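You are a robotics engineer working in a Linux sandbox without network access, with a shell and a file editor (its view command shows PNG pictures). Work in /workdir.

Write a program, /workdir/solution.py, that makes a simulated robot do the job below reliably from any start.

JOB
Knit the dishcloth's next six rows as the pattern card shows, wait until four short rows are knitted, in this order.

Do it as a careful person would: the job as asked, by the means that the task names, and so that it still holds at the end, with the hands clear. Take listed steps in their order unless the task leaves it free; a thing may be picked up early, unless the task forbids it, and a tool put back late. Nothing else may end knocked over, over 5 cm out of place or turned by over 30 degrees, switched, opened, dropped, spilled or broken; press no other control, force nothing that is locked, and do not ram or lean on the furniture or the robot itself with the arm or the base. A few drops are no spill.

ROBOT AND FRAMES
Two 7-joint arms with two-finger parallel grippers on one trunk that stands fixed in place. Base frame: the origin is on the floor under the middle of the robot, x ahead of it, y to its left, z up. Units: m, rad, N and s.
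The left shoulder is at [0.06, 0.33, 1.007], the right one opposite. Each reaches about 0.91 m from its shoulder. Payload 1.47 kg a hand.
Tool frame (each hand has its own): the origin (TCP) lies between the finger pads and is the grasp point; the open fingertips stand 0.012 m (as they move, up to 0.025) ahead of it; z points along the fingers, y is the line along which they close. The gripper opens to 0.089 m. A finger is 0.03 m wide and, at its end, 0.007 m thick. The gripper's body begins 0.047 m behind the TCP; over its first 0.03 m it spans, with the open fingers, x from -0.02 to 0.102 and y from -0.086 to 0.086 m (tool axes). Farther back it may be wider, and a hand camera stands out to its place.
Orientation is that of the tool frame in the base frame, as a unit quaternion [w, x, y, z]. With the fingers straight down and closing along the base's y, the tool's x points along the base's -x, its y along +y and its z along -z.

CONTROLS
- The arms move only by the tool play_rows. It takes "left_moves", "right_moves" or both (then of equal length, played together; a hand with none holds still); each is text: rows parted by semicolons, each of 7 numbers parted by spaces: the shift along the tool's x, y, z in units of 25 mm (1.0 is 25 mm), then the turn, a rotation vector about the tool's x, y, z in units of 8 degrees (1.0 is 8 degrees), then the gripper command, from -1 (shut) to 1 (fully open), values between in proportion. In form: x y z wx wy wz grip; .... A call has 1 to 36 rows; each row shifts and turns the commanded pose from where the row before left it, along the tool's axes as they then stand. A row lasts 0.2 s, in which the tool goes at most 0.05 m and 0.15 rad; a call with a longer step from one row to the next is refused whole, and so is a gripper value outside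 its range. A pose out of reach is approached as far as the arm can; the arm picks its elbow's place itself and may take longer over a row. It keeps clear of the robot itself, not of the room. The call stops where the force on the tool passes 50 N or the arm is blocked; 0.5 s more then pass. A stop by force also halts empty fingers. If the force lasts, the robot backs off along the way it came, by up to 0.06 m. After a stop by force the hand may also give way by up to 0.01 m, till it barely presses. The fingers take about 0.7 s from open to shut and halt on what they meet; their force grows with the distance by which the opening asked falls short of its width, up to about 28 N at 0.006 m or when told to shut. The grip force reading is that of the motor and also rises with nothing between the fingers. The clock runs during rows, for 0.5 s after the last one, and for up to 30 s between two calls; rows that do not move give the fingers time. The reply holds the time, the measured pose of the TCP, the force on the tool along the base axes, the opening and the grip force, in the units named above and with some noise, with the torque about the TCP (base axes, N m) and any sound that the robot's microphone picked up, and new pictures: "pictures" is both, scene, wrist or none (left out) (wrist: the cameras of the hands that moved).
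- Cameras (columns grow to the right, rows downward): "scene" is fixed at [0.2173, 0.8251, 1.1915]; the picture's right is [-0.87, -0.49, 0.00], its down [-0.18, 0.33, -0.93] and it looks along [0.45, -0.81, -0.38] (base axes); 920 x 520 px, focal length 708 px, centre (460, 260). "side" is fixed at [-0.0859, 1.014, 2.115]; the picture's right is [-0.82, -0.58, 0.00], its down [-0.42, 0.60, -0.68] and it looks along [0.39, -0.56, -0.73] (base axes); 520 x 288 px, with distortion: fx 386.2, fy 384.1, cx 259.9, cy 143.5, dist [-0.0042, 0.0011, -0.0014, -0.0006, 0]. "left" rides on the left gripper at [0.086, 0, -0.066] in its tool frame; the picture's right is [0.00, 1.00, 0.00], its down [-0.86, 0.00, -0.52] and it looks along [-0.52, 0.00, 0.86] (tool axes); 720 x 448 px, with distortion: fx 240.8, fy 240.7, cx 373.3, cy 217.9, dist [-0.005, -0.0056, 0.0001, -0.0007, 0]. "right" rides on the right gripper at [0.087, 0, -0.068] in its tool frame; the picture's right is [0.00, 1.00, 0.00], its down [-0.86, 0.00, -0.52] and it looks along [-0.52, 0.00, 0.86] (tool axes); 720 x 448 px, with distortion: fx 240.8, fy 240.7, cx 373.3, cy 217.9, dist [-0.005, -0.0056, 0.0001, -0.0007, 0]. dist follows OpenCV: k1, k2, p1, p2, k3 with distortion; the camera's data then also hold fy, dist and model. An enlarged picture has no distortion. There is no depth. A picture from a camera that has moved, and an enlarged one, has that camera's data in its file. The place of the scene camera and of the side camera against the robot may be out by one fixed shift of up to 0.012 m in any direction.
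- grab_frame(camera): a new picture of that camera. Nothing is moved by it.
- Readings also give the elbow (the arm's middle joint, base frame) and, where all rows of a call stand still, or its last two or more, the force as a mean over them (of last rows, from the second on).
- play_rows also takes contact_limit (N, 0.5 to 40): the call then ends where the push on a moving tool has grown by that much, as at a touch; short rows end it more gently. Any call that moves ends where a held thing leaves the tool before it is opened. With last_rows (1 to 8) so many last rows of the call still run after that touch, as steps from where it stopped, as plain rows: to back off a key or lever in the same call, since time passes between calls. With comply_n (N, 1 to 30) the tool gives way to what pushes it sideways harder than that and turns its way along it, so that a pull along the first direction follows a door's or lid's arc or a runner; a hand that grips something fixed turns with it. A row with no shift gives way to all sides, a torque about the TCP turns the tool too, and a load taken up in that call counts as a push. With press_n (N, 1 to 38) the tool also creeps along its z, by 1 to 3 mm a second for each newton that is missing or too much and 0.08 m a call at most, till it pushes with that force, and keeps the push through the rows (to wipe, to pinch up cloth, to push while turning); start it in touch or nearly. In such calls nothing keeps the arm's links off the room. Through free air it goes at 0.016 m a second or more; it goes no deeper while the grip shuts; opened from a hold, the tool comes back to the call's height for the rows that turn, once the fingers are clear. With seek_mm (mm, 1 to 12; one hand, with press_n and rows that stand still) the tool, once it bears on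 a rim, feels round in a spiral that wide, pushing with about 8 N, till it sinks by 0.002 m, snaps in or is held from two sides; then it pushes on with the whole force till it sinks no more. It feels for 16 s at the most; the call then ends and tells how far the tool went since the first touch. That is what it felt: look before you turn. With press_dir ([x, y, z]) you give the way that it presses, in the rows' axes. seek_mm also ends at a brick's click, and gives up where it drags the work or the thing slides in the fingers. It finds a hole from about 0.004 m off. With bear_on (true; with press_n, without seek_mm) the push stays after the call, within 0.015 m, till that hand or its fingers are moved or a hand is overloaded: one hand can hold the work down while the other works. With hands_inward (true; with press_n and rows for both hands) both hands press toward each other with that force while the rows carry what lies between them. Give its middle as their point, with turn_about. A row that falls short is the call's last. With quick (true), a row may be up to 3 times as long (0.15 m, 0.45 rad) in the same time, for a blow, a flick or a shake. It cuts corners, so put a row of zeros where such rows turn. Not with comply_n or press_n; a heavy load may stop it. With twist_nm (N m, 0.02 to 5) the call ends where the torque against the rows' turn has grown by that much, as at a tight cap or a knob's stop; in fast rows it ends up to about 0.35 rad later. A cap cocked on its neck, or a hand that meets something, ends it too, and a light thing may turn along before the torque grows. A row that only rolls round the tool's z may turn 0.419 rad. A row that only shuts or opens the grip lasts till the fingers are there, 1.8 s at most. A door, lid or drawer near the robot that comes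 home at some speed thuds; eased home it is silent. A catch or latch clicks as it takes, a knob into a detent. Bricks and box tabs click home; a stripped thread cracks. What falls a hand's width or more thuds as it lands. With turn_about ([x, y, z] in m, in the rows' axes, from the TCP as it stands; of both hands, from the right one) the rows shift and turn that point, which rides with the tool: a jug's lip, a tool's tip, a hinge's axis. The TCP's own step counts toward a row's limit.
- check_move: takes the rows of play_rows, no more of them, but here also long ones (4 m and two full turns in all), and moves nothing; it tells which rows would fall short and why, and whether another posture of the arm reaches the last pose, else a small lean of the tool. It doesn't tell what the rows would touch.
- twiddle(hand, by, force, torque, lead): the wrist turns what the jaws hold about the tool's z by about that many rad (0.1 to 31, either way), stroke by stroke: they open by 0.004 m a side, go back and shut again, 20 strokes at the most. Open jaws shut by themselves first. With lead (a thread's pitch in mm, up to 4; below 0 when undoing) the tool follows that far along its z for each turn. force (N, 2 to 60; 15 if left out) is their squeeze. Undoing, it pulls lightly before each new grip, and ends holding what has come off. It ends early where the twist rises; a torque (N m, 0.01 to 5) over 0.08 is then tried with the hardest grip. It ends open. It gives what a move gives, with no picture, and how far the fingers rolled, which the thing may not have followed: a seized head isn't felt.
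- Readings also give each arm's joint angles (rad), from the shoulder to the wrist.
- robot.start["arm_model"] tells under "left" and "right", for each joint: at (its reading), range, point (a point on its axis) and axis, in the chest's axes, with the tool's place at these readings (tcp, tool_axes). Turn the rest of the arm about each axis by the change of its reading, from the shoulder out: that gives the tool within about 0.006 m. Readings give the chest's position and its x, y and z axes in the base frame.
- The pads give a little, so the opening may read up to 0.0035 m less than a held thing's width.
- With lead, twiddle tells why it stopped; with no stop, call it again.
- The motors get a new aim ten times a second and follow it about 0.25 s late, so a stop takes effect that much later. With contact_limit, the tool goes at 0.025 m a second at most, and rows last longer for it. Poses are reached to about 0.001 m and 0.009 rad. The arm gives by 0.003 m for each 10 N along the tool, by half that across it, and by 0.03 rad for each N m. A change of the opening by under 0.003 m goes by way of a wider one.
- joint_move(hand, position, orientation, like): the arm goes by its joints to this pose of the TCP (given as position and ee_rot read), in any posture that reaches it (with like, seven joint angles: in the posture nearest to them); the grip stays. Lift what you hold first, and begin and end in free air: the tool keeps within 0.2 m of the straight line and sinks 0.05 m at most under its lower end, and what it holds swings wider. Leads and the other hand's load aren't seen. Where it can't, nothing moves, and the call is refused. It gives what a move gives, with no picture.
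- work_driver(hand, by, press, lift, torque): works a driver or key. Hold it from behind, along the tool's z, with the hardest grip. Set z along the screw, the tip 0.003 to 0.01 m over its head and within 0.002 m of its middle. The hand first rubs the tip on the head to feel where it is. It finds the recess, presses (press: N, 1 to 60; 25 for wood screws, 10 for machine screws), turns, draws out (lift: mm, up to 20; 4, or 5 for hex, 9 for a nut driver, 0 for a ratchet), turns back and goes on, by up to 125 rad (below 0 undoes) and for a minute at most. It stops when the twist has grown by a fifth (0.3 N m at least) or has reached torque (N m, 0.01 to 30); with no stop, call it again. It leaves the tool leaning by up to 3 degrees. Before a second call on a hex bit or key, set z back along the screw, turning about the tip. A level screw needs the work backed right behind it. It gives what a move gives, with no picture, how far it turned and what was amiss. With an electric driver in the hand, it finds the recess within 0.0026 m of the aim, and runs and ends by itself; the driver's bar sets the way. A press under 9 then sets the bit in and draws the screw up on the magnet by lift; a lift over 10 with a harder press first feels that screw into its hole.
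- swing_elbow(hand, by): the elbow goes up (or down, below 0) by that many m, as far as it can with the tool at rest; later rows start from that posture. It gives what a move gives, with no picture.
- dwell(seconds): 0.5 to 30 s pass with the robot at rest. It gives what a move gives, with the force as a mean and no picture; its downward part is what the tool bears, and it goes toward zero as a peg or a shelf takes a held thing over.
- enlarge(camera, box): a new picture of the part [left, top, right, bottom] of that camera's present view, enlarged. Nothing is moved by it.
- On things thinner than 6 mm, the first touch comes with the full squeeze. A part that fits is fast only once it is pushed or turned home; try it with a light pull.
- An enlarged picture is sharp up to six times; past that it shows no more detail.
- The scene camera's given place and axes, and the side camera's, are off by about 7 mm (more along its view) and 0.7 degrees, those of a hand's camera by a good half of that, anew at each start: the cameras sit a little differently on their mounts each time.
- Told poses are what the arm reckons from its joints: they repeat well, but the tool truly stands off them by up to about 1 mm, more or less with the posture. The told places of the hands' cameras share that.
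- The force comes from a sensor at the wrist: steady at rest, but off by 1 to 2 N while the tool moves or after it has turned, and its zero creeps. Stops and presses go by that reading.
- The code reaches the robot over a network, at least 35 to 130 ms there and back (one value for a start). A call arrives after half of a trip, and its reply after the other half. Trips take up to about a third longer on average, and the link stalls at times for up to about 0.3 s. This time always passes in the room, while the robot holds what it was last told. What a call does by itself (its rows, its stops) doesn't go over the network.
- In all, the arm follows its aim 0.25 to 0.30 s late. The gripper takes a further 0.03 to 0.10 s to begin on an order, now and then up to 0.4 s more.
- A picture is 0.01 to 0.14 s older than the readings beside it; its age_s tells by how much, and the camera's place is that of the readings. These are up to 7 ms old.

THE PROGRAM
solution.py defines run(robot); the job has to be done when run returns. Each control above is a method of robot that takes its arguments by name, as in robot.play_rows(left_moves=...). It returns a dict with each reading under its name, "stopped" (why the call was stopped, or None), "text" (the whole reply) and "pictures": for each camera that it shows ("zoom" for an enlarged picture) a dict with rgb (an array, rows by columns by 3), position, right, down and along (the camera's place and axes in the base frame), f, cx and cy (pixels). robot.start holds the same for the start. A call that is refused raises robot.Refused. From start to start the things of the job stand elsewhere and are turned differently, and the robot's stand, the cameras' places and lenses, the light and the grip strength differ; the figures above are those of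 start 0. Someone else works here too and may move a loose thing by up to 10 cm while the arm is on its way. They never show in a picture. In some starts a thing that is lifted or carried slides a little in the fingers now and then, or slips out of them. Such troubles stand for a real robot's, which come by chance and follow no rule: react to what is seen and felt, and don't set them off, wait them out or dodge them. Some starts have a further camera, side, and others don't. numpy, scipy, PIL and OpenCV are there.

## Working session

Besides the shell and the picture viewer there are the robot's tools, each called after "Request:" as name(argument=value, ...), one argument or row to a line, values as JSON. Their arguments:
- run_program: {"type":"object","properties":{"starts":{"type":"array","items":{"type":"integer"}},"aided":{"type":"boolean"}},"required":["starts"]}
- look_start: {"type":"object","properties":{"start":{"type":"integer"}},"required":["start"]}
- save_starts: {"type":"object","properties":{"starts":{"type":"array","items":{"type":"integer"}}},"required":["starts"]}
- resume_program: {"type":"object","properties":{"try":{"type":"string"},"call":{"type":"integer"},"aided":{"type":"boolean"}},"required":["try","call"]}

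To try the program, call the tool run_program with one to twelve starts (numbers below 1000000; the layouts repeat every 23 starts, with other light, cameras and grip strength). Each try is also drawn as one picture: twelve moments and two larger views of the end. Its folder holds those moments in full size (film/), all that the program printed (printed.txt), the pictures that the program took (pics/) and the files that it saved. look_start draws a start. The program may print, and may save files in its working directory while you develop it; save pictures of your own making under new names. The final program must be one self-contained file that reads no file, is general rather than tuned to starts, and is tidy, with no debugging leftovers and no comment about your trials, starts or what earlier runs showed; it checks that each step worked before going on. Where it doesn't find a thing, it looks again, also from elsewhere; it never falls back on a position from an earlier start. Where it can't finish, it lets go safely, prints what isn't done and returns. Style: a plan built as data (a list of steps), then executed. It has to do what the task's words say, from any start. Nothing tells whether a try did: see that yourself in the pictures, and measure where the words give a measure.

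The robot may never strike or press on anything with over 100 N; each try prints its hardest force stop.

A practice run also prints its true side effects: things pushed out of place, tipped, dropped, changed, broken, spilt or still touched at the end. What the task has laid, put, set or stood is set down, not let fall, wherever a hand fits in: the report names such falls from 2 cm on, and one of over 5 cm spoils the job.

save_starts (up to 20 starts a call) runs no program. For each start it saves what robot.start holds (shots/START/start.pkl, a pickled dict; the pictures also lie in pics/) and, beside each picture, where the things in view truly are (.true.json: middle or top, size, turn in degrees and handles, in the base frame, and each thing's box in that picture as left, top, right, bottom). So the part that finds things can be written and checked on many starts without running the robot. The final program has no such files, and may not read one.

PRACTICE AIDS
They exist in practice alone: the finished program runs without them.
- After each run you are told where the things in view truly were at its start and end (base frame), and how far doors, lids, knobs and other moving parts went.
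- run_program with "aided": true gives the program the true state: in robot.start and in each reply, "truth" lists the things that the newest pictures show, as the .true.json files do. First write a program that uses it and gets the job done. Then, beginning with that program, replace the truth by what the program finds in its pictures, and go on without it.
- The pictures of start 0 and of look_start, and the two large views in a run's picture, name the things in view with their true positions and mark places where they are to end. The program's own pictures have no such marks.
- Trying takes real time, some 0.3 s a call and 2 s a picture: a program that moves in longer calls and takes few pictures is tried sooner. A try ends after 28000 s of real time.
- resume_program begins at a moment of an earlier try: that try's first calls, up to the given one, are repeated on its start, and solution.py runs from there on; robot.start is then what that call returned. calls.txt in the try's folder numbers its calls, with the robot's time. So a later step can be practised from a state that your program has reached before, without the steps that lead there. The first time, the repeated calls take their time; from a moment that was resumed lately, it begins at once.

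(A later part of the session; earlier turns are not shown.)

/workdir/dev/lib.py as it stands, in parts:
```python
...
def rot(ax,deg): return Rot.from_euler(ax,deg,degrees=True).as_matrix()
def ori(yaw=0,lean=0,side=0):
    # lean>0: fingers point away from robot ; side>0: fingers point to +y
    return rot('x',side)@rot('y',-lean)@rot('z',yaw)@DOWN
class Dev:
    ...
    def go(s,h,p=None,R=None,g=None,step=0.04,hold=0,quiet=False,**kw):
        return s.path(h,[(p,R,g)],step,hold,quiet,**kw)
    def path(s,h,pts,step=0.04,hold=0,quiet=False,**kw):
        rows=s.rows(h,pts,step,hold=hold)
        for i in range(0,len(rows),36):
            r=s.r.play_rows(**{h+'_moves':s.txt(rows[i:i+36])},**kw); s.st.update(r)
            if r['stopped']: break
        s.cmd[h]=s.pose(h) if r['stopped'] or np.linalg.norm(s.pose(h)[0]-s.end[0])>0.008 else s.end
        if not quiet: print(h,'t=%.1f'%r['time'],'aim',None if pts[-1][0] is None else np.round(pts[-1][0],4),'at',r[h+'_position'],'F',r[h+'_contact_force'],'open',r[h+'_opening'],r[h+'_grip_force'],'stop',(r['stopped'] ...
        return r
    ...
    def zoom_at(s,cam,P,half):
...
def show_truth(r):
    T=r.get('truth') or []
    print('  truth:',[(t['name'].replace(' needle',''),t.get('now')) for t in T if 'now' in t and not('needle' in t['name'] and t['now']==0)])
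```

Request:
run_program(
  starts=[3],
  aided=true,
)

```text
start 3: the program ran to its end; ended at 50 s after 20 calls; force stops 0; side effects: needle L15 is still touched; picture: runs/006_start3/film.png
truly, at the start (base frame, m): knitting machine middle [0.625, -0.05, 0.736], turned -90.0 degrees; stitch dial middle [0.601, 0.226, 0.834], turned to 120.0 degrees (shut 0.0, open 240.0); carriage handle middle [0.637, 0.226, 0.861], turned to 0.0 degrees (shut 0.0, open 80.0); carriage middle [0.594, 0.226, 0.813], slid to -0.276 (shut -0.44, open 0.44); twenty-fourth right needle middle [0.656, -0.203, 0.795], slid to 0.0 (shut 0.0, open 0.07); twenty-fifth right needle middle [0.656, -0.209, 0.795], slid to 0.0 (shut 0.0, open 0.07); twenty-third right needle middle [0.656, -0.196, 0.795], slid to 0.0 (shut 0.0, open 0.07); twenty-sixth right needle middle [0.656, -0.216, 0.795], slid to 0.0 (shut 0.0, open 0.07); twenty-second right needle middle [0.656, -0.19, 0.795], slid to 0.0 (shut 0.0, open 0.07); twenty-seventh right needle middle [0.656, -0.222, 0.795], slid to 0.0 (shut 0.0, open 0.07); twenty-first right needle middle [0.656, -0.183, 0.795], slid to 0.0 (shut 0.0, open 0.07); twenty-eighth right needle middle [0.656, -0.229, 0.795], slid to 0.0 (shut 0.0, open 0.07); twentieth right needle middle [0.656, -0.177, 0.795], slid to 0.0 (shut 0.0, open 0.07); twenty-ninth right needle middle [0.656, -0.235, 0.795], slid to 0.0 (shut 0.0, open 0.07); nineteenth right needle middle [0.656, -0.17, 0.795], slid to 0.0 (shut 0.0, open 0.07); thirtieth right needle middle [0.656, -0.242, 0.795], slid to 0.0 (shut 0.0, open 0.07)
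truly, at the end (base frame, m): knitting machine middle [0.625, -0.05, 0.736], turned -90.0 degrees; sixteenth left needle middle [0.656, 0.051, 0.795], slid to 0.0 (shut 0.0, open 0.07); seventeenth left needle middle [0.656, 0.057, 0.795], slid to 0.0 (shut 0.0, open 0.07); eighteenth left needle middle [0.656, 0.064, 0.795], slid to 0.0 (shut 0.0, open 0.07); nineteenth left needle middle [0.656, 0.07, 0.795], slid to 0.0 (shut 0.0, open 0.07); twentieth left needle middle [0.656, 0.077, 0.795], slid to 0.0 (shut 0.0, open 0.07); fifteenth left needle middle [0.589, 0.044, 0.795], slid to 0.0671 (shut 0.0, open 0.07); twenty-first left needle middle [0.656, 0.083, 0.795], slid to 0.0 (shut 0.0, open 0.07); fourteenth left needle middle [0.586, 0.038, 0.795], slid to 0.0695 (shut 0.0, open 0.07); thirteenth left needle middle [0.586, 0.031, 0.795], slid to 0.0695 (shut 0.0, open 0.07); twelfth left needle middle [0.586, 0.025, 0.795], slid to 0.0695 (shut 0.0, open 0.07); twenty-second left needle middle [0.656, 0.09, 0.795], slid to 0.0 (shut 0.0, open 0.07); eleventh left needle middle [0.586, 0.018, 0.795], slid to 0.0695 (shut 0.0, open 0.07); tenth left needle middle [0.586, 0.012, 0.795], slid to 0.0695 (shut 0.0, open 0.07); twenty-third left needle middle [0.656, 0.096, 0.795], slid to 0.0 (shut 0.0, open 0.07); ninth left needle middle [0.586, 0.005, 0.795], slid to 0.0695 (shut 0.0, open 0.07)
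truly, parts that move: stitch dial turns from 0 (shut) to 240 (open) degrees: 120 at the start, 120 to 120 on the way, 120 at the end; carriage handle turns from 0 (shut) to 80 (open) degrees: 0 at the start, 0 to 0 on the way, 0 at the end; carriage slides from -440 (shut) to 440 (open) mm: -276 at the start, -276 to -276 on the way, -276 at the end; twenty-fourth right needle slides from 0 (shut) to 70 (open) mm: 0 at the start, 0 to 0 on the way, 0 at the end; twenty-fifth right needle slides from 0 (shut) to 70 (open) mm: 0 at the start, 0 to 0 on the way, 0 at the end; twenty-third right needle slides from 0 (shut) to 70 (open) mm: 0 at the start, 0 to 0 on the way, 0 at the end; twenty-sixth right needle slides from 0 (shut) to 70 (open) mm: 0 at the start, 0 to 0 on the way, 0 at the end; twenty-second right needle slides from 0 (shut) to 70 (open) mm: 0 at the start, 0 to 0 on the way, 0 at the end
left t=1.6 aim [0.375 0.3   1.   ] at [0.3748, 0.301, 1.0] F [-0.2, 0.2, 0.2] open 0.0 19.9 stop  []
    []
right t=3.8 aim [ 0.528 -0.05   0.909] at [0.5282, -0.0496, 0.9093] F [0.3, 0.8, -0.2] open 0.0 22.8 stop  []
right t=5.5 aim [0.681 0.044 0.859] at [0.6805, 0.0446, 0.8586] F [0.3, -0.1, -0.3] open 0.0 22.4 stop  []
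[]
    []
right t=30.1 aim [0.681  0.044  0.8265] at [0.6811, 0.0441, 0.827] F [0.3, 0.5, -0.1] open 0.0 22.8 stop  []
    []
[]
    []
right t=37.4 aim [0.677  0.044  0.8265] at [0.6769, 0.0445, 0.8273] F [0.0, 0.0, 0.1] open 0.0 22.9 stop  []
    []
right t=39.1 aim [0.673  0.044  0.8265] at [0.6736, 0.0445, 0.8272] F [-0.2, 0.2, 0.1] open 0.0 22.3 stop  []
    []
right t=41.9 aim [0.663  0.044  0.8265] at [0.6631, 0.0448, 0.8273] F [-0.3, -0.3, -0.3] open 0.0 22.0 stop  []
    []
right t=45.8 aim [0.648  0.044  0.8265] at [0.6499, 0.0446, 0.8277] F [0.7, 0.2, 0.0] open 0.0 22.5 stop  []
    []
right t=49.9 aim [0.632  0.044  0.8265] at [0.6328, 0.0443, 0.8274] F [0.6, 0.1, 0.1] open 0.0 22.0 stop  []
    []
```

```bash
cd /workdir; cat > dev/mont.py <<'EOF'
import sys
from PIL import Image
out=sys.argv[1]; cols=int(sys.argv[2]); sc=float(sys.argv[3]); fs=sys.argv[4:]
ims=[Image.open(f).convert('RGB') for f in fs]
w=max(i.width for i in ims); h=max(i.height for i in ims)
W=Image.new('RGB',(w*cols,h*((len(ims)+cols-1)//cols)))
for k,i in enumerate(ims): W.paste(i,((k%cols)*w,(k//cols)*h))
W.resize((int(W.width*sc),int(W.height*sc)),Image.LANCZOS).save(out)
EOF
python3 dev/mont.py pics/a.png 3 0.55 runs/006_start3/pics/*zoom.png
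```

```text
(no output)
```

View /workdir/pics/a.png

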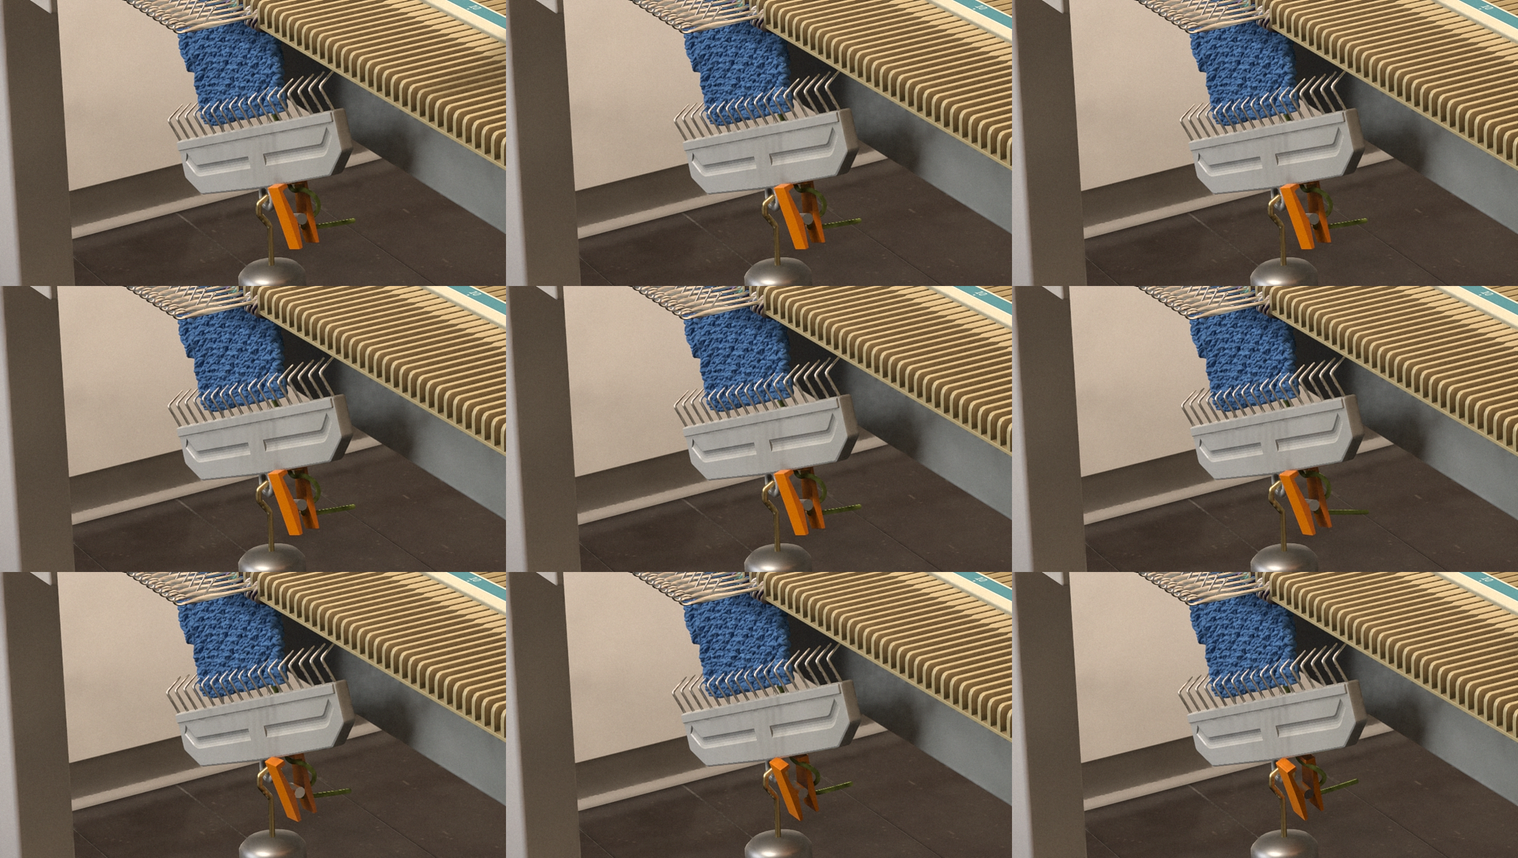

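```bash
cd /workdir; cat runs/005_start3/calls.txt | cut -c1-60 | head -15
cat > dev/e5.py <<'EOF'
def run(robot):
    d=Dev(robot)
    M=np.array([0.625,-0.05,0])
    CORNER=np.array([0.015,0,0.025])
    def at(p,R): return M+p-R@CORNER
    def comb():
        r=d.zoom_at('scene',M+[-0.07,0.04,0.71],0.11)
    R=ori(0,25); h='right'
    comb()
    r=d.go(h,at([0.03,0.04,0.815],R),R); comb()
    r=d.go(h,at([0.053,0.094,0.815],R),R); comb()
    r=d.go(h,at([0.053,0.094,0.7975],R),R,step=0.002,contact_limit=3); comb()
    for x in (0.045,0.035):
        r=d.go(h,at([x,0.094,0.7975],R),R,step=0.003,contact_limit=12); comb()
EOF
cat dev/lib.py dev/e5.py > solution.py
```

```text
1 1.8 s play_rows
2 3.9 s play_rows
3 5.7 s play_rows
4 5.7 s enlarge
5 11.1 s play_rows
6 11.2 s enlarge
7 11.2 s enlarge
8 12.0 s play_rows
9 13.0 s play_rows
10 15.6 s play_rows
11 15.7 s enlarge
12 15.7 s enlarge
13 16.9 s play_rows
14 18.3 s play_rows
15 19.7 s play_rows
```

Request:
resume_program(
  try="005_start3",
  call=5,
)

```text
start 3: the program ran to its end; ended at 19 s after 12 calls; force stops 0; side effects: needle L15 is still touched; picture: runs/007_start3/film.png
truly, at the start (base frame, m): knitting machine middle [0.625, -0.05, 0.736], turned -90.0 degrees; stitch dial middle [0.601, 0.226, 0.834], turned to 120.0 degrees (shut 0.0, open 240.0); carriage handle middle [0.637, 0.226, 0.861], turned to 0.0 degrees (shut 0.0, open 80.0); carriage middle [0.594, 0.226, 0.813], slid to -0.276 (shut -0.44, open 0.44); twenty-fourth right needle middle [0.656, -0.203, 0.795], slid to 0.0 (shut 0.0, open 0.07); twenty-fifth right needle middle [0.656, -0.209, 0.795], slid to 0.0 (shut 0.0, open 0.07); twenty-third right needle middle [0.656, -0.196, 0.795], slid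 to 0.0 (shut 0.0, open 0.07); twenty-sixth right needle middle [0.656, -0.216, 0.795], slid to 0.0 (shut 0.0, open 0.07); twenty-second right needle middle [0.656, -0.19, 0.795], slid to 0.0 (shut 0.0, open 0.07); twenty-seventh right needle middle [0.656, -0.222, 0.795], slid to 0.0 (shut 0.0, open 0.07); twenty-first right needle middle [0.656, -0.183, 0.795], slid to 0.0 (shut 0.0, open 0.07); twenty-eighth right needle middle [0.656, -0.229, 0.795], slid to 0.0 (shut 0.0, open 0.07); twentieth right needle middle [0.656, -0.177, 0.795], slid to 0.0 (shut 0.0, open 0.07); twenty-ninth right needle middle [0.656, -0.235, 0.795], slid to 0.0 (shut 0.0, open 0.07); nineteenth right needle middle [0.656, -0.17, 0.795], slid to 0.0 (shut 0.0, open 0.07); thirtieth right needle middle [0.656, -0.242, 0.795], slid to 0.0 (shut 0.0, open 0.07)
truly, at the end (base frame, m): knitting machine middle [0.625, -0.05, 0.736], turned -90.0 degrees; sixteenth left needle middle [0.656, 0.051, 0.795], slid to 0.0 (shut 0.0, open 0.07); seventeenth left needle middle [0.656, 0.057, 0.795], slid to 0.0 (shut 0.0, open 0.07); eighteenth left needle middle [0.656, 0.064, 0.795], slid to 0.0 (shut 0.0, open 0.07); nineteenth left needle middle [0.656, 0.07, 0.795], slid to 0.0 (shut 0.0, open 0.07); twentieth left needle middle [0.656, 0.077, 0.795], slid to 0.0 (shut 0.0, open 0.07); twenty-first left needle middle [0.656, 0.083, 0.795], slid to 0.0 (shut 0.0, open 0.07); fifteenth left needle middle [0.619, 0.044, 0.795], slid to 0.0363 (shut 0.0, open 0.07); twenty-second left needle middle [0.656, 0.09, 0.795], slid to 0.0 (shut 0.0, open 0.07); twenty-third left needle middle [0.656, 0.096, 0.795], slid to 0.0 (shut 0.0, open 0.07); twenty-fourth left needle middle [0.656, 0.103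, 0.795], slid to 0.0 (shut 0.0, open 0.07); twenty-fifth left needle middle [0.656, 0.109, 0.795], slid to 0.0 (shut 0.0, open 0.07); twenty-sixth left needle middle [0.656, 0.116, 0.795], slid to 0.0 (shut 0.0, open 0.07); fourteenth left needle middle [0.586, 0.038, 0.795], slid to 0.0695 (shut 0.0, open 0.07); right slip lever middle [0.663, 0.127, 0.816], slid to 0.0 (shut 0.0, open 0.013); thirteenth left needle middle [0.586, 0.031, 0.795], slid to 0.0695 (shut 0.0, open 0.07)
truly, parts that move: stitch dial turns from 0 (shut) to 240 (open) degrees: 120 at the start, 120 to 120 on the way, 120 at the end; carriage handle turns from 0 (shut) to 80 (open) degrees: 0 at the start, 0 to 0 on the way, 0 at the end; carriage slides from -440 (shut) to 440 (open) mm: -276 at the start, -276 to -276 on the way, -276 at the end; twenty-fourth right needle slides from 0 (shut) to 70 (open) mm: 0 at the start, 0 to 0 on the way, 0 at the end; twenty-fifth right needle slides from 0 (shut) to 70 (open) mm: 0 at the start, 0 to 0 on the way, 0 at the end; twenty-third right needle slides from 0 (shut) to 70 (open) mm: 0 at the start, 0 to 0 on the way, 0 at the end; twenty-sixth right needle slides from 0 (shut) to 70 (open) mm: 0 at the start, 0 to 0 on the way, 0 at the end; twenty-second right needle slides from 0 (shut) to 70 (open) mm: 0 at the start, 0 to 0 on the way, 0 at the end
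right t=12.2 aim [ 0.658 -0.01   0.844] at [0.6582, -0.0102, 0.8438] F [-0.1, -0.1, 0.3] open 0.0 23.0 stop  []
right t=13.4 aim [0.681 0.044 0.844] at [0.6804, 0.0446, 0.8442] F [0.2, 0.1, -0.1] open 0.0 22.6 stop  []
right t=15.8 aim [0.681  0.044  0.8265] at [0.6817, 0.044, 0.8267] F [0.0, 0.0, 0.3] open 0.0 22.7 stop  []
right t=17.1 aim [0.673  0.044  0.8265] at [0.6739, 0.0439, 0.8268] F [-0.2, 0.0, -0.2] open 0.0 22.0 stop  []
right t=18.6 aim [0.663  0.044  0.8265] at [0.6635, 0.0438, 0.8272] F [0.4, -0.1, 0.0] open 0.0 21.7 stop  []
```

```bash
cd /workdir; ls runs; python3 dev/mont.py pics/a.png 3 0.5 runs/007*/pics/*zoom.png
```

```text
002_start3
003_start3
004_start3
005_start3
006_start3
007_start3
```

View /workdir/pics/a.png

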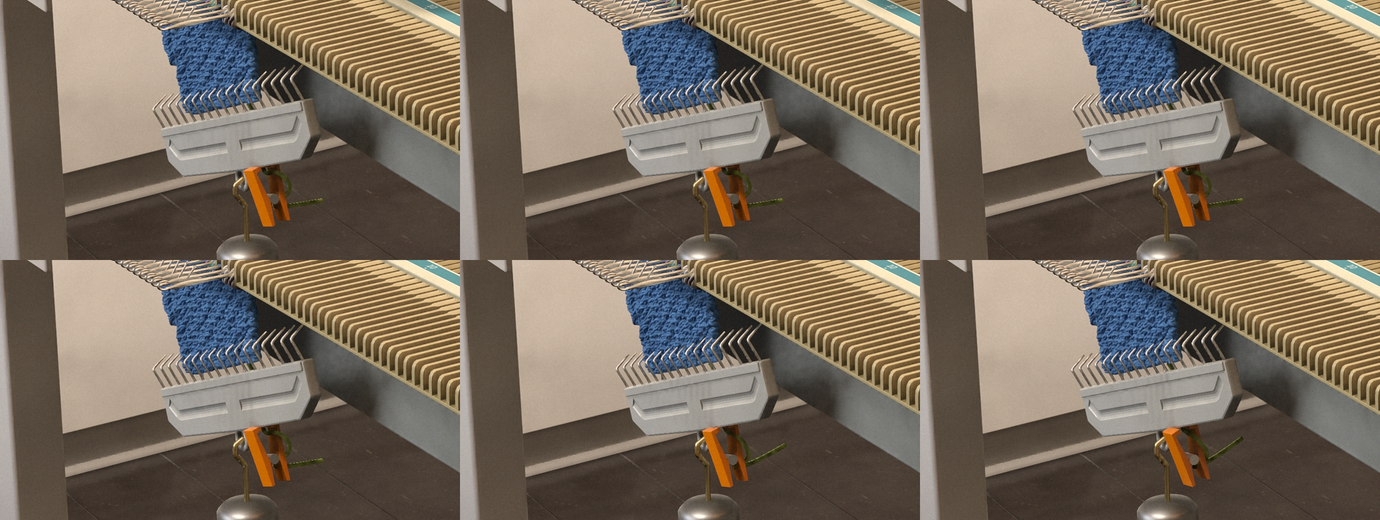

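```bash
cd /workdir; cat > dev/e5.py <<'EOF'
def run(robot):
    d=Dev(robot) if 'left_opening' in robot.start else None
    M=np.array([0.625,-0.05,0])
    CORNER=np.array([0.015,0,0.025])
    def at(p,R): return M+p-R@CORNER
    def comb():
        r=d.zoom_at('scene',M+[-0.07,0.04,0.69],0.08)
    R=ori(0,25); h='right'
    comb()
    for x in (0.049,0.048,0.047,0.046,0.045):
        r=d.go(h,at([x,0.094,0.7975],R),R,step=0.003,contact_limit=12); comb()
EOF
cat dev/lib.py dev/e5.py > solution.py
```

```text
(no output)
```

Request:
resume_program(
  try="005_start3",
  call=10,
)

```text
start 3: the program ran to its end; ended at 20 s after 12 calls; force stops 0; side effects: needle L15 is still touched; picture: runs/008_start3/film.png
truly, at the start (base frame, m): knitting machine middle [0.625, -0.05, 0.736], turned -90.0 degrees; stitch dial middle [0.601, 0.226, 0.834], turned to 120.0 degrees (shut 0.0, open 240.0); carriage handle middle [0.637, 0.226, 0.861], turned to 0.0 degrees (shut 0.0, open 80.0); carriage middle [0.594, 0.226, 0.813], slid to -0.276 (shut -0.44, open 0.44); twenty-fourth right needle middle [0.656, -0.203, 0.795], slid to 0.0 (shut 0.0, open 0.07); twenty-fifth right needle middle [0.656, -0.209, 0.795], slid to 0.0 (shut 0.0, open 0.07); twenty-third right needle middle [0.656, -0.196, 0.795], slid to 0.0 (shut 0.0, open 0.07); twenty-sixth right needle middle [0.656, -0.216, 0.795], slid to 0.0 (shut 0.0, open 0.07); twenty-second right needle middle [0.656, -0.19, 0.795], slid to 0.0 (shut 0.0, open 0.07); twenty-seventh right needle middle [0.656, -0.222, 0.795], slid to 0.0 (shut 0.0, open 0.07); twenty-first right needle middle [0.656, -0.183, 0.795], slid to 0.0 (shut 0.0, open 0.07); twenty-eighth right needle middle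 [0.656, -0.229, 0.795], slid to 0.0 (shut 0.0, open 0.07); twentieth right needle middle [0.656, -0.177, 0.795], slid to 0.0 (shut 0.0, open 0.07); twenty-ninth right needle middle [0.656, -0.235, 0.795], slid to 0.0 (shut 0.0, open 0.07); nineteenth right needle middle [0.656, -0.17, 0.795], slid to 0.0 (shut 0.0, open 0.07); thirtieth right needle middle [0.656, -0.242, 0.795], slid to 0.0 (shut 0.0, open 0.07)
truly, at the end (base frame, m): knitting machine middle [0.625, -0.05, 0.736], turned -90.0 degrees; sixteenth left needle middle [0.656, 0.051, 0.795], slid to 0.0 (shut 0.0, open 0.07); seventeenth left needle middle [0.656, 0.057, 0.795], slid to 0.0 (shut 0.0, open 0.07); eighteenth left needle middle [0.656, 0.064, 0.795], slid to 0.0 (shut 0.0, open 0.07); nineteenth left needle middle [0.656, 0.07, 0.795], slid to 0.0 (shut 0.0, open 0.07); twentieth left needle middle [0.656, 0.077, 0.795], slid to 0.0 (shut 0.0, open 0.07); twenty-first left needle middle [0.656, 0.083, 0.795], slid to 0.0 (shut 0.0, open 0.07); fifteenth left needle middle [0.628, 0.044, 0.795], slid to 0.0272 (shut 0.0, open 0.07); twenty-second left needle middle [0.656, 0.09, 0.795], slid to 0.0 (shut 0.0, open 0.07); twenty-third left needle middle [0.656, 0.096, 0.795], slid to 0.0 (shut 0.0, open 0.07); twenty-fourth left needle middle [0.656, 0.103, 0.795], slid to 0.0 (shut 0.0, open 0.07); twenty-fifth left needle middle [0.656, 0.109, 0.795], slid to 0.0 (shut 0.0, open 0.07); twenty-sixth left needle middle [0.656, 0.116, 0.795], slid to 0.0 (shut 0.0, open 0.07); right slip lever middle [0.663, 0.127, 0.816], slid to 0.0 (shut 0.0, open 0.013); twenty-seventh left needle middle [0.656, 0.122, 0.795], slid to 0.0 (shut 0.0, open 0.07); twenty-eighth left needle middle [0.656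, 0.129, 0.795], slid to 0.0 (shut 0.0, open 0.07)
truly, parts that move: stitch dial turns from 0 (shut) to 240 (open) degrees: 120 at the start, 120 to 120 on the way, 120 at the end; carriage handle turns from 0 (shut) to 80 (open) degrees: 0 at the start, 0 to 0 on the way, 0 at the end; carriage slides from -440 (shut) to 440 (open) mm: -276 at the start, -276 to -276 on the way, -276 at the end; twenty-fourth right needle slides from 0 (shut) to 70 (open) mm: 0 at the start, 0 to 0 on the way, 0 at the end; twenty-fifth right needle slides from 0 (shut) to 70 (open) mm: 0 at the start, 0 to 0 on the way, 0 at the end; twenty-third right needle slides from 0 (shut) to 70 (open) mm: 0 at the start, 0 to 0 on the way, 0 at the end; twenty-sixth right needle slides from 0 (shut) to 70 (open) mm: 0 at the start, 0 to 0 on the way, 0 at the end; twenty-second right needle slides from 0 (shut) to 70 (open) mm: 0 at the start, 0 to 0 on the way, 0 at the end
right t=16.9 aim [0.677  0.044  0.8265] at [0.6767, 0.0439, 0.8272] F [0.1, 0.1, 0.5] open 0.0 21.6 stop  []
right t=17.8 aim [0.676  0.044  0.8265] at [0.6763, 0.0443, 0.827] F [0.3, -0.1, 0.1] open 0.0 21.9 stop  []
right t=18.6 aim [0.675  0.044  0.8265] at [0.6747, 0.0441, 0.827] F [0.0, 0.3, -0.1] open 0.0 23.2 stop  []
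right t=19.5 aim [0.674  0.044  0.8265] at [0.6735, 0.0439, 0.8268] F [-0.1, -0.1, 0.1] open 0.0 22.2 stop  []
right t=20.4 aim [0.673  0.044  0.8265] at [0.6728, 0.0446, 0.8269] F [0.3, 0.1, 0.1] open 0.0 22.4 stop  []
```

```bash
cd /workdir; python3 -c "
from PIL import Image
for n,f in enumerate(['04_11s','05_17s','07_22s']):
    i=Image.open(f'runs/005_start3/film/{f}.png'); print(i.size); k=i.width/920
    i.crop([int(k*v) for v in (205,300,435,430)]).resize((920,520),Image.BICUBIC).save(f'pics/t{n}.png')
"; python3 dev/mont.py pics/a.png 3 0.5 runs/008*/pics/*zoom.png pics/t[012].png
```

```text
(640, 400)
(640, 400)
(640, 400)
```

View /workdir/pics/a.png

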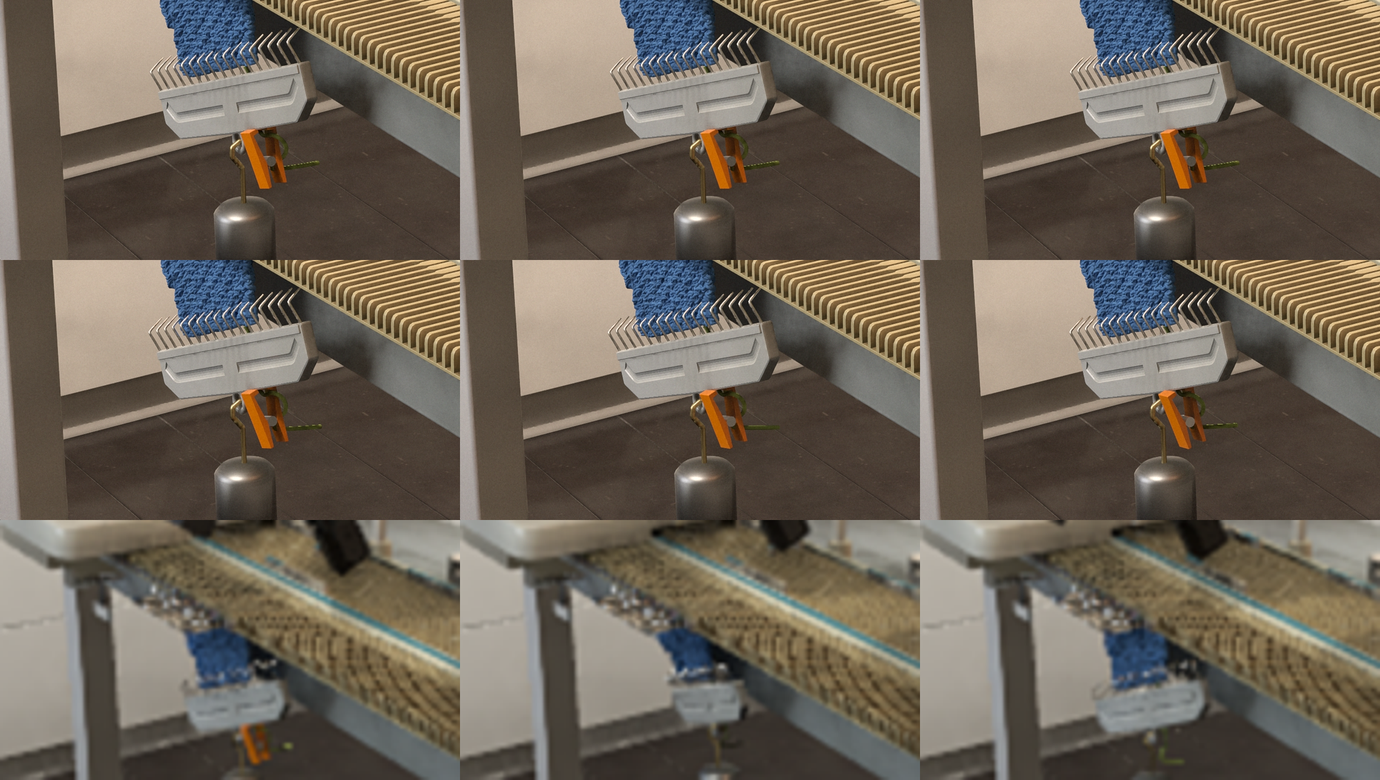

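```bash
cd /workdir; cat > dev/e6.py <<'EOF'
def run(robot):
    d=Dev(robot)
    M=np.array([t for t in robot.start['truth'] if t['name']=='knitting machine'][0]['centre']); M[2]=0
    LOW=np.array([0.015,0,0.025]); UP=np.array([-0.015,0,0.025])
    def at(p,R,c=LOW): return M+p-R@c
    def comb(): d.zoom_at('scene',M+[-0.07,0.04,0.75],0.13)
    h='left'
    d.go('right',M+[-0.22,-0.3,0.98],ori(),g=-1)
    R=rot('z',20)@ori(0,28)
    d.path(h,[(M+[-0.2,0.03,0.95],ori(),-1),(at([-0.08,0.03,0.85],R),R,None),(at([0.053,0.094,0.825],R),R,None)])
    r=d.go(h,at([0.053,0.094,0.7975],R),R,step=0.002,contact_limit=3)
    r=d.go(h,at([-0.004,0.094,0.7975],R),R,step=0.002,contact_limit=5,pictures='both'); show_truth(r); print(r['left_joint angles'])
    d.path(h,[(at([0.008,0.094,0.80],R),R,None),(at([0.008,0.094,0.84],R),R,None)])
    R=rot('z',90)@ori(0,30)
    yw=0.276-0.092
    r=d.go(h,at([-0.001,yw-0.04,0.84],R,UP),R,g=-0.5,hold=2,pictures='both'); print(r['left_joint angles'])
    r=d.go(h,at([-0.001,yw-0.005,0.822],R,UP),R,step=0.003,contact_limit=3,pictures='wrist')
    d.zoom_at('scene',M+[0.0,0.17,0.95],0.25)
    r=d.go(h,at([-0.024,yw-0.005,0.822],R,UP),R,step=0.001,contact_limit=8,pictures='wrist'); show_truth(r)
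    d.zoom_at('left',M+[0.0,0.17,0.82],0.05)
    d.path(h,[(at([-0.014,yw-0.005,0.822],R,UP),R,None),(at([-0.014,yw-0.04,0.85],R,UP),R,None),(M+[-0.1,0.05,0.90],ori(45,10),-1),(M+[-0.2,0.1,0.92],ori(0,10),None)])
    R=ori(0,25,-20); C=np.array([0,-0.0065,0.025])
    r=d.path(h,[(at([-0.2,0.39,0.88],R,C),R,None),(at([-0.085,0.39,0.86],R,C),R,None),(at([-0.085,0.38,0.818],R,C),R,None)],pictures='both'); print(r['left_joint angles'])
    for y in (0.24,0.18,0.14,0.10,0.06,0.02,-0.02,-0.06,-0.12,-0.18):
        r=d.go(h,at([-0.085,y+0.092,0.818],R,C),R,step=0.01,contact_limit=35); print('   ',r['left_ft_torque'])
        if r['stopped']: break
    r=d.path(h,[(at([-0.085,y+0.11,0.86],R,C),R,None),(M+[-0.2,0.1,0.92],ori(0,20),None)],pictures='both'); show_truth(r)
    d.zoom_at('left',M+[-0.05,0.05,0.79],0.12); comb()
EOF
cat dev/lib.py dev/e6.py > solution.py
```

```text
(no output)
```

Request:
run_program(
  starts=[3],
  aided=true,
)

```text
start 3: the program ran to its end; ended at 62 s after 25 calls; force stops 0; side effects: none; picture: runs/009_start3/film.png
truly, at the start (base frame, m): knitting machine middle [0.625, -0.05, 0.736], turned -90.0 degrees; stitch dial middle [0.601, 0.226, 0.834], turned to 120.0 degrees (shut 0.0, open 240.0); carriage handle middle [0.637, 0.226, 0.861], turned to 0.0 degrees (shut 0.0, open 80.0); carriage middle [0.594, 0.226, 0.813], slid to -0.276 (shut -0.44, open 0.44); twenty-fourth right needle middle [0.656, -0.203, 0.795], slid to 0.0 (shut 0.0, open 0.07); twenty-fifth right needle middle [0.656, -0.209, 0.795], slid to 0.0 (shut 0.0, open 0.07); twenty-third right needle middle [0.656, -0.196, 0.795], slid to 0.0 (shut 0.0, open 0.07); twenty-sixth right needle middle [0.656, -0.216, 0.795], slid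 to 0.0 (shut 0.0, open 0.07); twenty-second right needle middle [0.656, -0.19, 0.795], slid to 0.0 (shut 0.0, open 0.07); twenty-seventh right needle middle [0.656, -0.222, 0.795], slid to 0.0 (shut 0.0, open 0.07); twenty-first right needle middle [0.656, -0.183, 0.795], slid to 0.0 (shut 0.0, open 0.07); twenty-eighth right needle middle [0.656, -0.229, 0.795], slid to 0.0 (shut 0.0, open 0.07); twentieth right needle middle [0.656, -0.177, 0.795], slid to 0.0 (shut 0.0, open 0.07); twenty-ninth right needle middle [0.656, -0.235, 0.795], slid to 0.0 (shut 0.0, open 0.07); nineteenth right needle middle [0.656, -0.17, 0.795], slid to 0.0 (shut 0.0, open 0.07); thirtieth right needle middle [0.656, -0.242, 0.795], slid to 0.0 (shut 0.0, open 0.07)
truly, at the end (base frame, m): knitting machine middle [0.625, -0.05, 0.736], turned -90.0 degrees; knitting middle [0.558, -0.002, 0.756], its own corners [[0.559, 0.027, 0.717], [0.557, -0.053, 0.745], [0.558, -0.05, 0.781], [0.558, 0.046, 0.781]], 14% lying open; fifteenth left needle middle [0.633, 0.044, 0.795], slid to 0.0221 (shut 0.0, open 0.07); fourteenth left needle middle [0.633, 0.038, 0.795], slid to 0.0221 (shut 0.0, open 0.07); thirteenth left needle middle [0.633, 0.031, 0.795], slid to 0.0221 (shut 0.0, open 0.07); twelfth left needle middle [0.633, 0.025, 0.795], slid to 0.0221 (shut 0.0, open 0.07); eleventh left needle middle [0.633, 0.018, 0.795], slid to 0.0221 (shut 0.0, open 0.07); tenth left needle middle [0.633, 0.012, 0.795], slid to 0.0221 (shut 0.0, open 0.07); ninth left needle middle [0.633, 0.005, 0.795], slid to 0.0221 (shut 0.0, open 0.07); eighth left needle middle [0.633, -0.001, 0.795], slid to 0.0221 (shut 0.0, open 0.07); seventh left needle middle [0.633, -0.008, 0.795], slid to 0.0221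 (shut 0.0, open 0.07); sixth left needle middle [0.633, -0.014, 0.795], slid to 0.0221 (shut 0.0, open 0.07); fifth left needle middle [0.633, -0.021, 0.795], slid to 0.0221 (shut 0.0, open 0.07); cast-on comb middle [0.556, -0.03, 0.72], turned -91.0 degrees; fourth left needle middle [0.633, -0.027, 0.795], slid to 0.0221 (shut 0.0, open 0.07); third left needle middle [0.633, -0.034, 0.795], slid to 0.0221 (shut 0.0, open 0.07)
truly, parts that move: stitch dial turns from 0 (shut) to 240 (open) degrees: 120 at the start, 120 to 120 on the way, 120 at the end; carriage handle turns from 0 (shut) to 80 (open) degrees: 0 at the start, 0 to 0 on the way, 0 at the end; carriage slides from -440 (shut) to 440 (open) mm: -276 at the start, -276 to 178.4 on the way, 178.4 at the end; twenty-fourth right needle slides from 0 (shut) to 70 (open) mm: 0 at the start, 0 to 0 on the way, 0 at the end; twenty-fifth right needle slides from 0 (shut) to 70 (open) mm: 0 at the start, 0 to 0 on the way, 0 at the end; twenty-third right needle slides from 0 (shut) to 70 (open) mm: 0 at the start, 0 to 0 on the way, 0 at the end; twenty-sixth right needle slides from 0 (shut) to 70 (open) mm: 0 at the start, 0 to 0 on the way, 0 at the end; twenty-second right needle slides from 0 (shut) to 70 (open) mm: 0 at the start, 0 to 0 on the way, 0 at the end
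t [0.6238, 0.0697, 0.8556] F [-0.1, -4.0, 0.7] open 0.0221 0.0 stop  []
[0.805, 0.937, -0.387, 1.051, -0.138, 1.468, -1.019]
left t=22.4 aim [0.624  0.1035 0.8362] at [0.6239, 0.1052, 0.8373] F [-0.1, 0.2, 0.0] open 0.0221 0.0 stop  []
left t=27.8 aim [0.601  0.1035 0.8362] at [0.6028, 0.1054, 0.838] F [5.7, -0.3, 0.0] open 0.0228 2.6 stop  ['heard: click']
  truth: [('right hold lever', 0.013), ('right slip lever', 0.0), ('fifteenth left', 0.0695)]
left t=32.2 aim [0.425 0.05  0.92 ] at [0.424, 0.0512, 0.9214] F [0.1, 5.7, -1.7] open 0.0 23.0 stop  []
left t=35.4 aim [0.5294 0.3439 0.8371] at [0.5292, 0.346, 0.8387] F [-0.1, 4.4, -1.7] open 0.0 22.6 stop  []
[1.515, -0.667, -1.801, 2.513, -0.827, 0.223, -2.719]
left t=37.9 aim [0.5294 0.2959 0.8371] at [0.5287, 0.2994, 0.8389] F [0.2, 3.4, 0.4] open 0.0 23.1 stop  []
    [0.01, -0.03, -0.02]
left t=40.9 aim [0.5294 0.2359 0.8371] at [0.5292, 0.2398, 0.8386] F [1.0, 3.0, 0.3] open 0.0 22.7 stop  []
    [0.09, 0.06, -0.01]
left t=43.1 aim [0.5294 0.1959 0.8371] at [0.5293, 0.2008, 0.8387] F [-0.3, 4.4, 1.1] open 0.0 22.9 stop  []
    [0.1, -0.03, -0.02]
left t=45.3 aim [0.5294 0.1559 0.8371] at [0.5293, 0.1605, 0.8387] F [-1.1, 4.6, 1.4] open 0.0 22.7 stop  []
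    [0.1, 0.01, -0.01]
left t=47.5 aim [0.5294 0.1159 0.8371] at [0.5296, 0.1215, 0.8385] F [0.9, 4.9, 1.1] open 0.0 22.6 stop  []
    [0.1, 0.01, -0.01]
left t=49.7 aim [0.5294 0.0759 0.8371] at [0.5297, 0.0813, 0.8387] F [-0.5, 5.6, 1.0] open 0.0 22.1 stop  []
    [0.12, -0.02, -0.02]
left t=51.9 aim [0.5294 0.0359 0.8371] at [0.5298, 0.0417, 0.8386] F [-0.5, 6.1, 1.7] open 0.0 22.7 stop  []
    [0.09, 0.03, -0.05]
left t=54.1 aim [ 0.5294 -0.0041  0.8371] at [0.5299, 0.0004, 0.8387] F [0.4, 3.1, 0.7] open 0.0 22.8 stop  []
    [0.07, -0.03, 0.01]
left t=57.1 aim [ 0.5294 -0.0641  0.8371] at [0.53, -0.0602, 0.839] F [0.3, 2.9, 1.1] open 0.0 22.7 stop  []
    [0.09, 0.01, 0.02]
left t=60.1 aim [ 0.5294 -0.1241  0.8371] at [0.5301, -0.1208, 0.8389] F [-0.1, 2.9, 0.7] open 0.0 23.4 stop  []
    [0.07, -0.02, 0.0]
left t=62.1 aim [0.425 0.05  0.92 ] at [0.4241, 0.0511, 0.9211] F [0.8, 0.2, 0.3] open 0.0 22.9 stop  []
  truth: [('fourteenth left', 0.0221), ('thirteenth left', 0.0221), ('twelfth left', 0.0221), ('eleventh left', 0.0221), ('tenth left', 0.0221), ('ninth left', 0.0221), ('eighth left', 0.0221), ('seventh left', 0.0221), ('sixth left', 0.0221), ('fifth left', 0.0221), ('fourth left', 0.0221), ('third left', 0.0221), ('second left', 0.0221)]
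```

```bash
cd /workdir; cut -c1-250 runs/009*/printed.txt | head -20; ls runs/009*/pics/*.png | xargs -n1 basename | tr '\n' ' '; python3 dev/mont.py pics/a.png 4 0.5 $(ls runs/009*/pics/*.png | grep -v /000_)
```

```text
right t=1.6 aim [ 0.405 -0.35   0.98 ] at [0.4052, -0.3497, 0.9802] F [-0.1, 0.4, 0.3] open 0.0 22.5 stop  []
left t=5.1 aim [0.6794 0.0445 0.8541] at [0.6791, 0.0457, 0.854] F [-0.1, -0.5, 0.5] open 0.0 22.7 stop  []
left t=8.5 aim [0.6794 0.0445 0.8266] at [0.6796, 0.0453, 0.8267] F [0.1, -0.2, -0.1] open 0.0 22.8 stop  []
left t=14.9 aim [0.6224 0.0445 0.8266] at [0.6251, 0.0473, 0.8307] F [2.3, 1.0, 2.3] open 0.0 23.0 stop  []
  truth: [('fifteenth left', 0.0695), ('fourteenth left', 0.0695), ('thirteenth left', 0.0695), ('twelfth left', 0.0695), ('eleventh left', 0.0695), ('tenth left', 0.0695), ('ninth left', 0.0695), ('eighth left', 0.0695), ('seventh left', 0.0695), ('
[0.78, 0.553, -0.271, 1.834, -0.506, 0.517, -1.806]
left t=15.9 aim [0.6344 0.0445 0.8691] at [0.6341, 0.0463, 0.8704] F [-0.3, 0.5, 0.1] open 0.0 22.6 stop  []
left t=18.9 aim [0.624  0.0685 0.8542] at [0.6238, 0.0697, 0.8556] F [-0.1, -4.0, 0.7] open 0.0221 0.0 stop  []
[0.805, 0.937, -0.387, 1.051, -0.138, 1.468, -1.019]
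left t=22.4 aim [0.624  0.1035 0.8362] at [0.6239, 0.1052, 0.8373] F [-0.1, 0.2, 0.0] open 0.0221 0.0 stop  []
left t=27.8 aim [0.601  0.1035 0.8362] at [0.6028, 0.1054, 0.838] F [5.7, -0.3, 0.0] open 0.0228 2.6 stop  ['heard: click']
  truth: [('right hold lever', 0.013), ('right slip lever', 0.0), ('fifteenth left', 0.0695)]
left t=32.2 aim [0.425 0.05  0.92 ] at [0.424, 0.0512, 0.9214] F [0.1, 5.7, -1.7] open 0.0 23.0 stop  []
left t=35.4 aim [0.5294 0.3439 0.8371] at [0.5292, 0.346, 0.8387] F [-0.1, 4.4, -1.7] open 0.0 22.6 stop  []
[1.515, -0.667, -1.801, 2.513, -0.827, 0.223, -2.719]
left t=37.9 aim [0.5294 0.2959 0.8371] at [0.5287, 0.2994, 0.8389] F [0.2, 3.4, 0.4] open 0.0 23.1 stop  []
    [0.01, -0.03, -0.02]
left t=40.9 aim [0.5294 0.2359 0.8371] at [0.5292, 0.2398, 0.8386] F [1.0, 3.0, 0.3] open 0.0 22.7 stop  []
    [0.09, 0.06, -0.01]
left t=43.1 aim [0.5294 0.1959 0.8371] at [0.5293, 0.2008, 0.8387] F [-0.3, 4.4, 1.1] open 0.0 22.9 stop  []
000_left.png 000_right.png 000_scene.png 000_side.png 005_left.png 005_scene.png 007_left.png 007_scene.png 008_left.png 009_zoom.png 010_left.png 012_zoom.png 014_left.png 014_scene.png 029_left.png 029_scene.png 030_zoom.png 031_zoom.png 
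```

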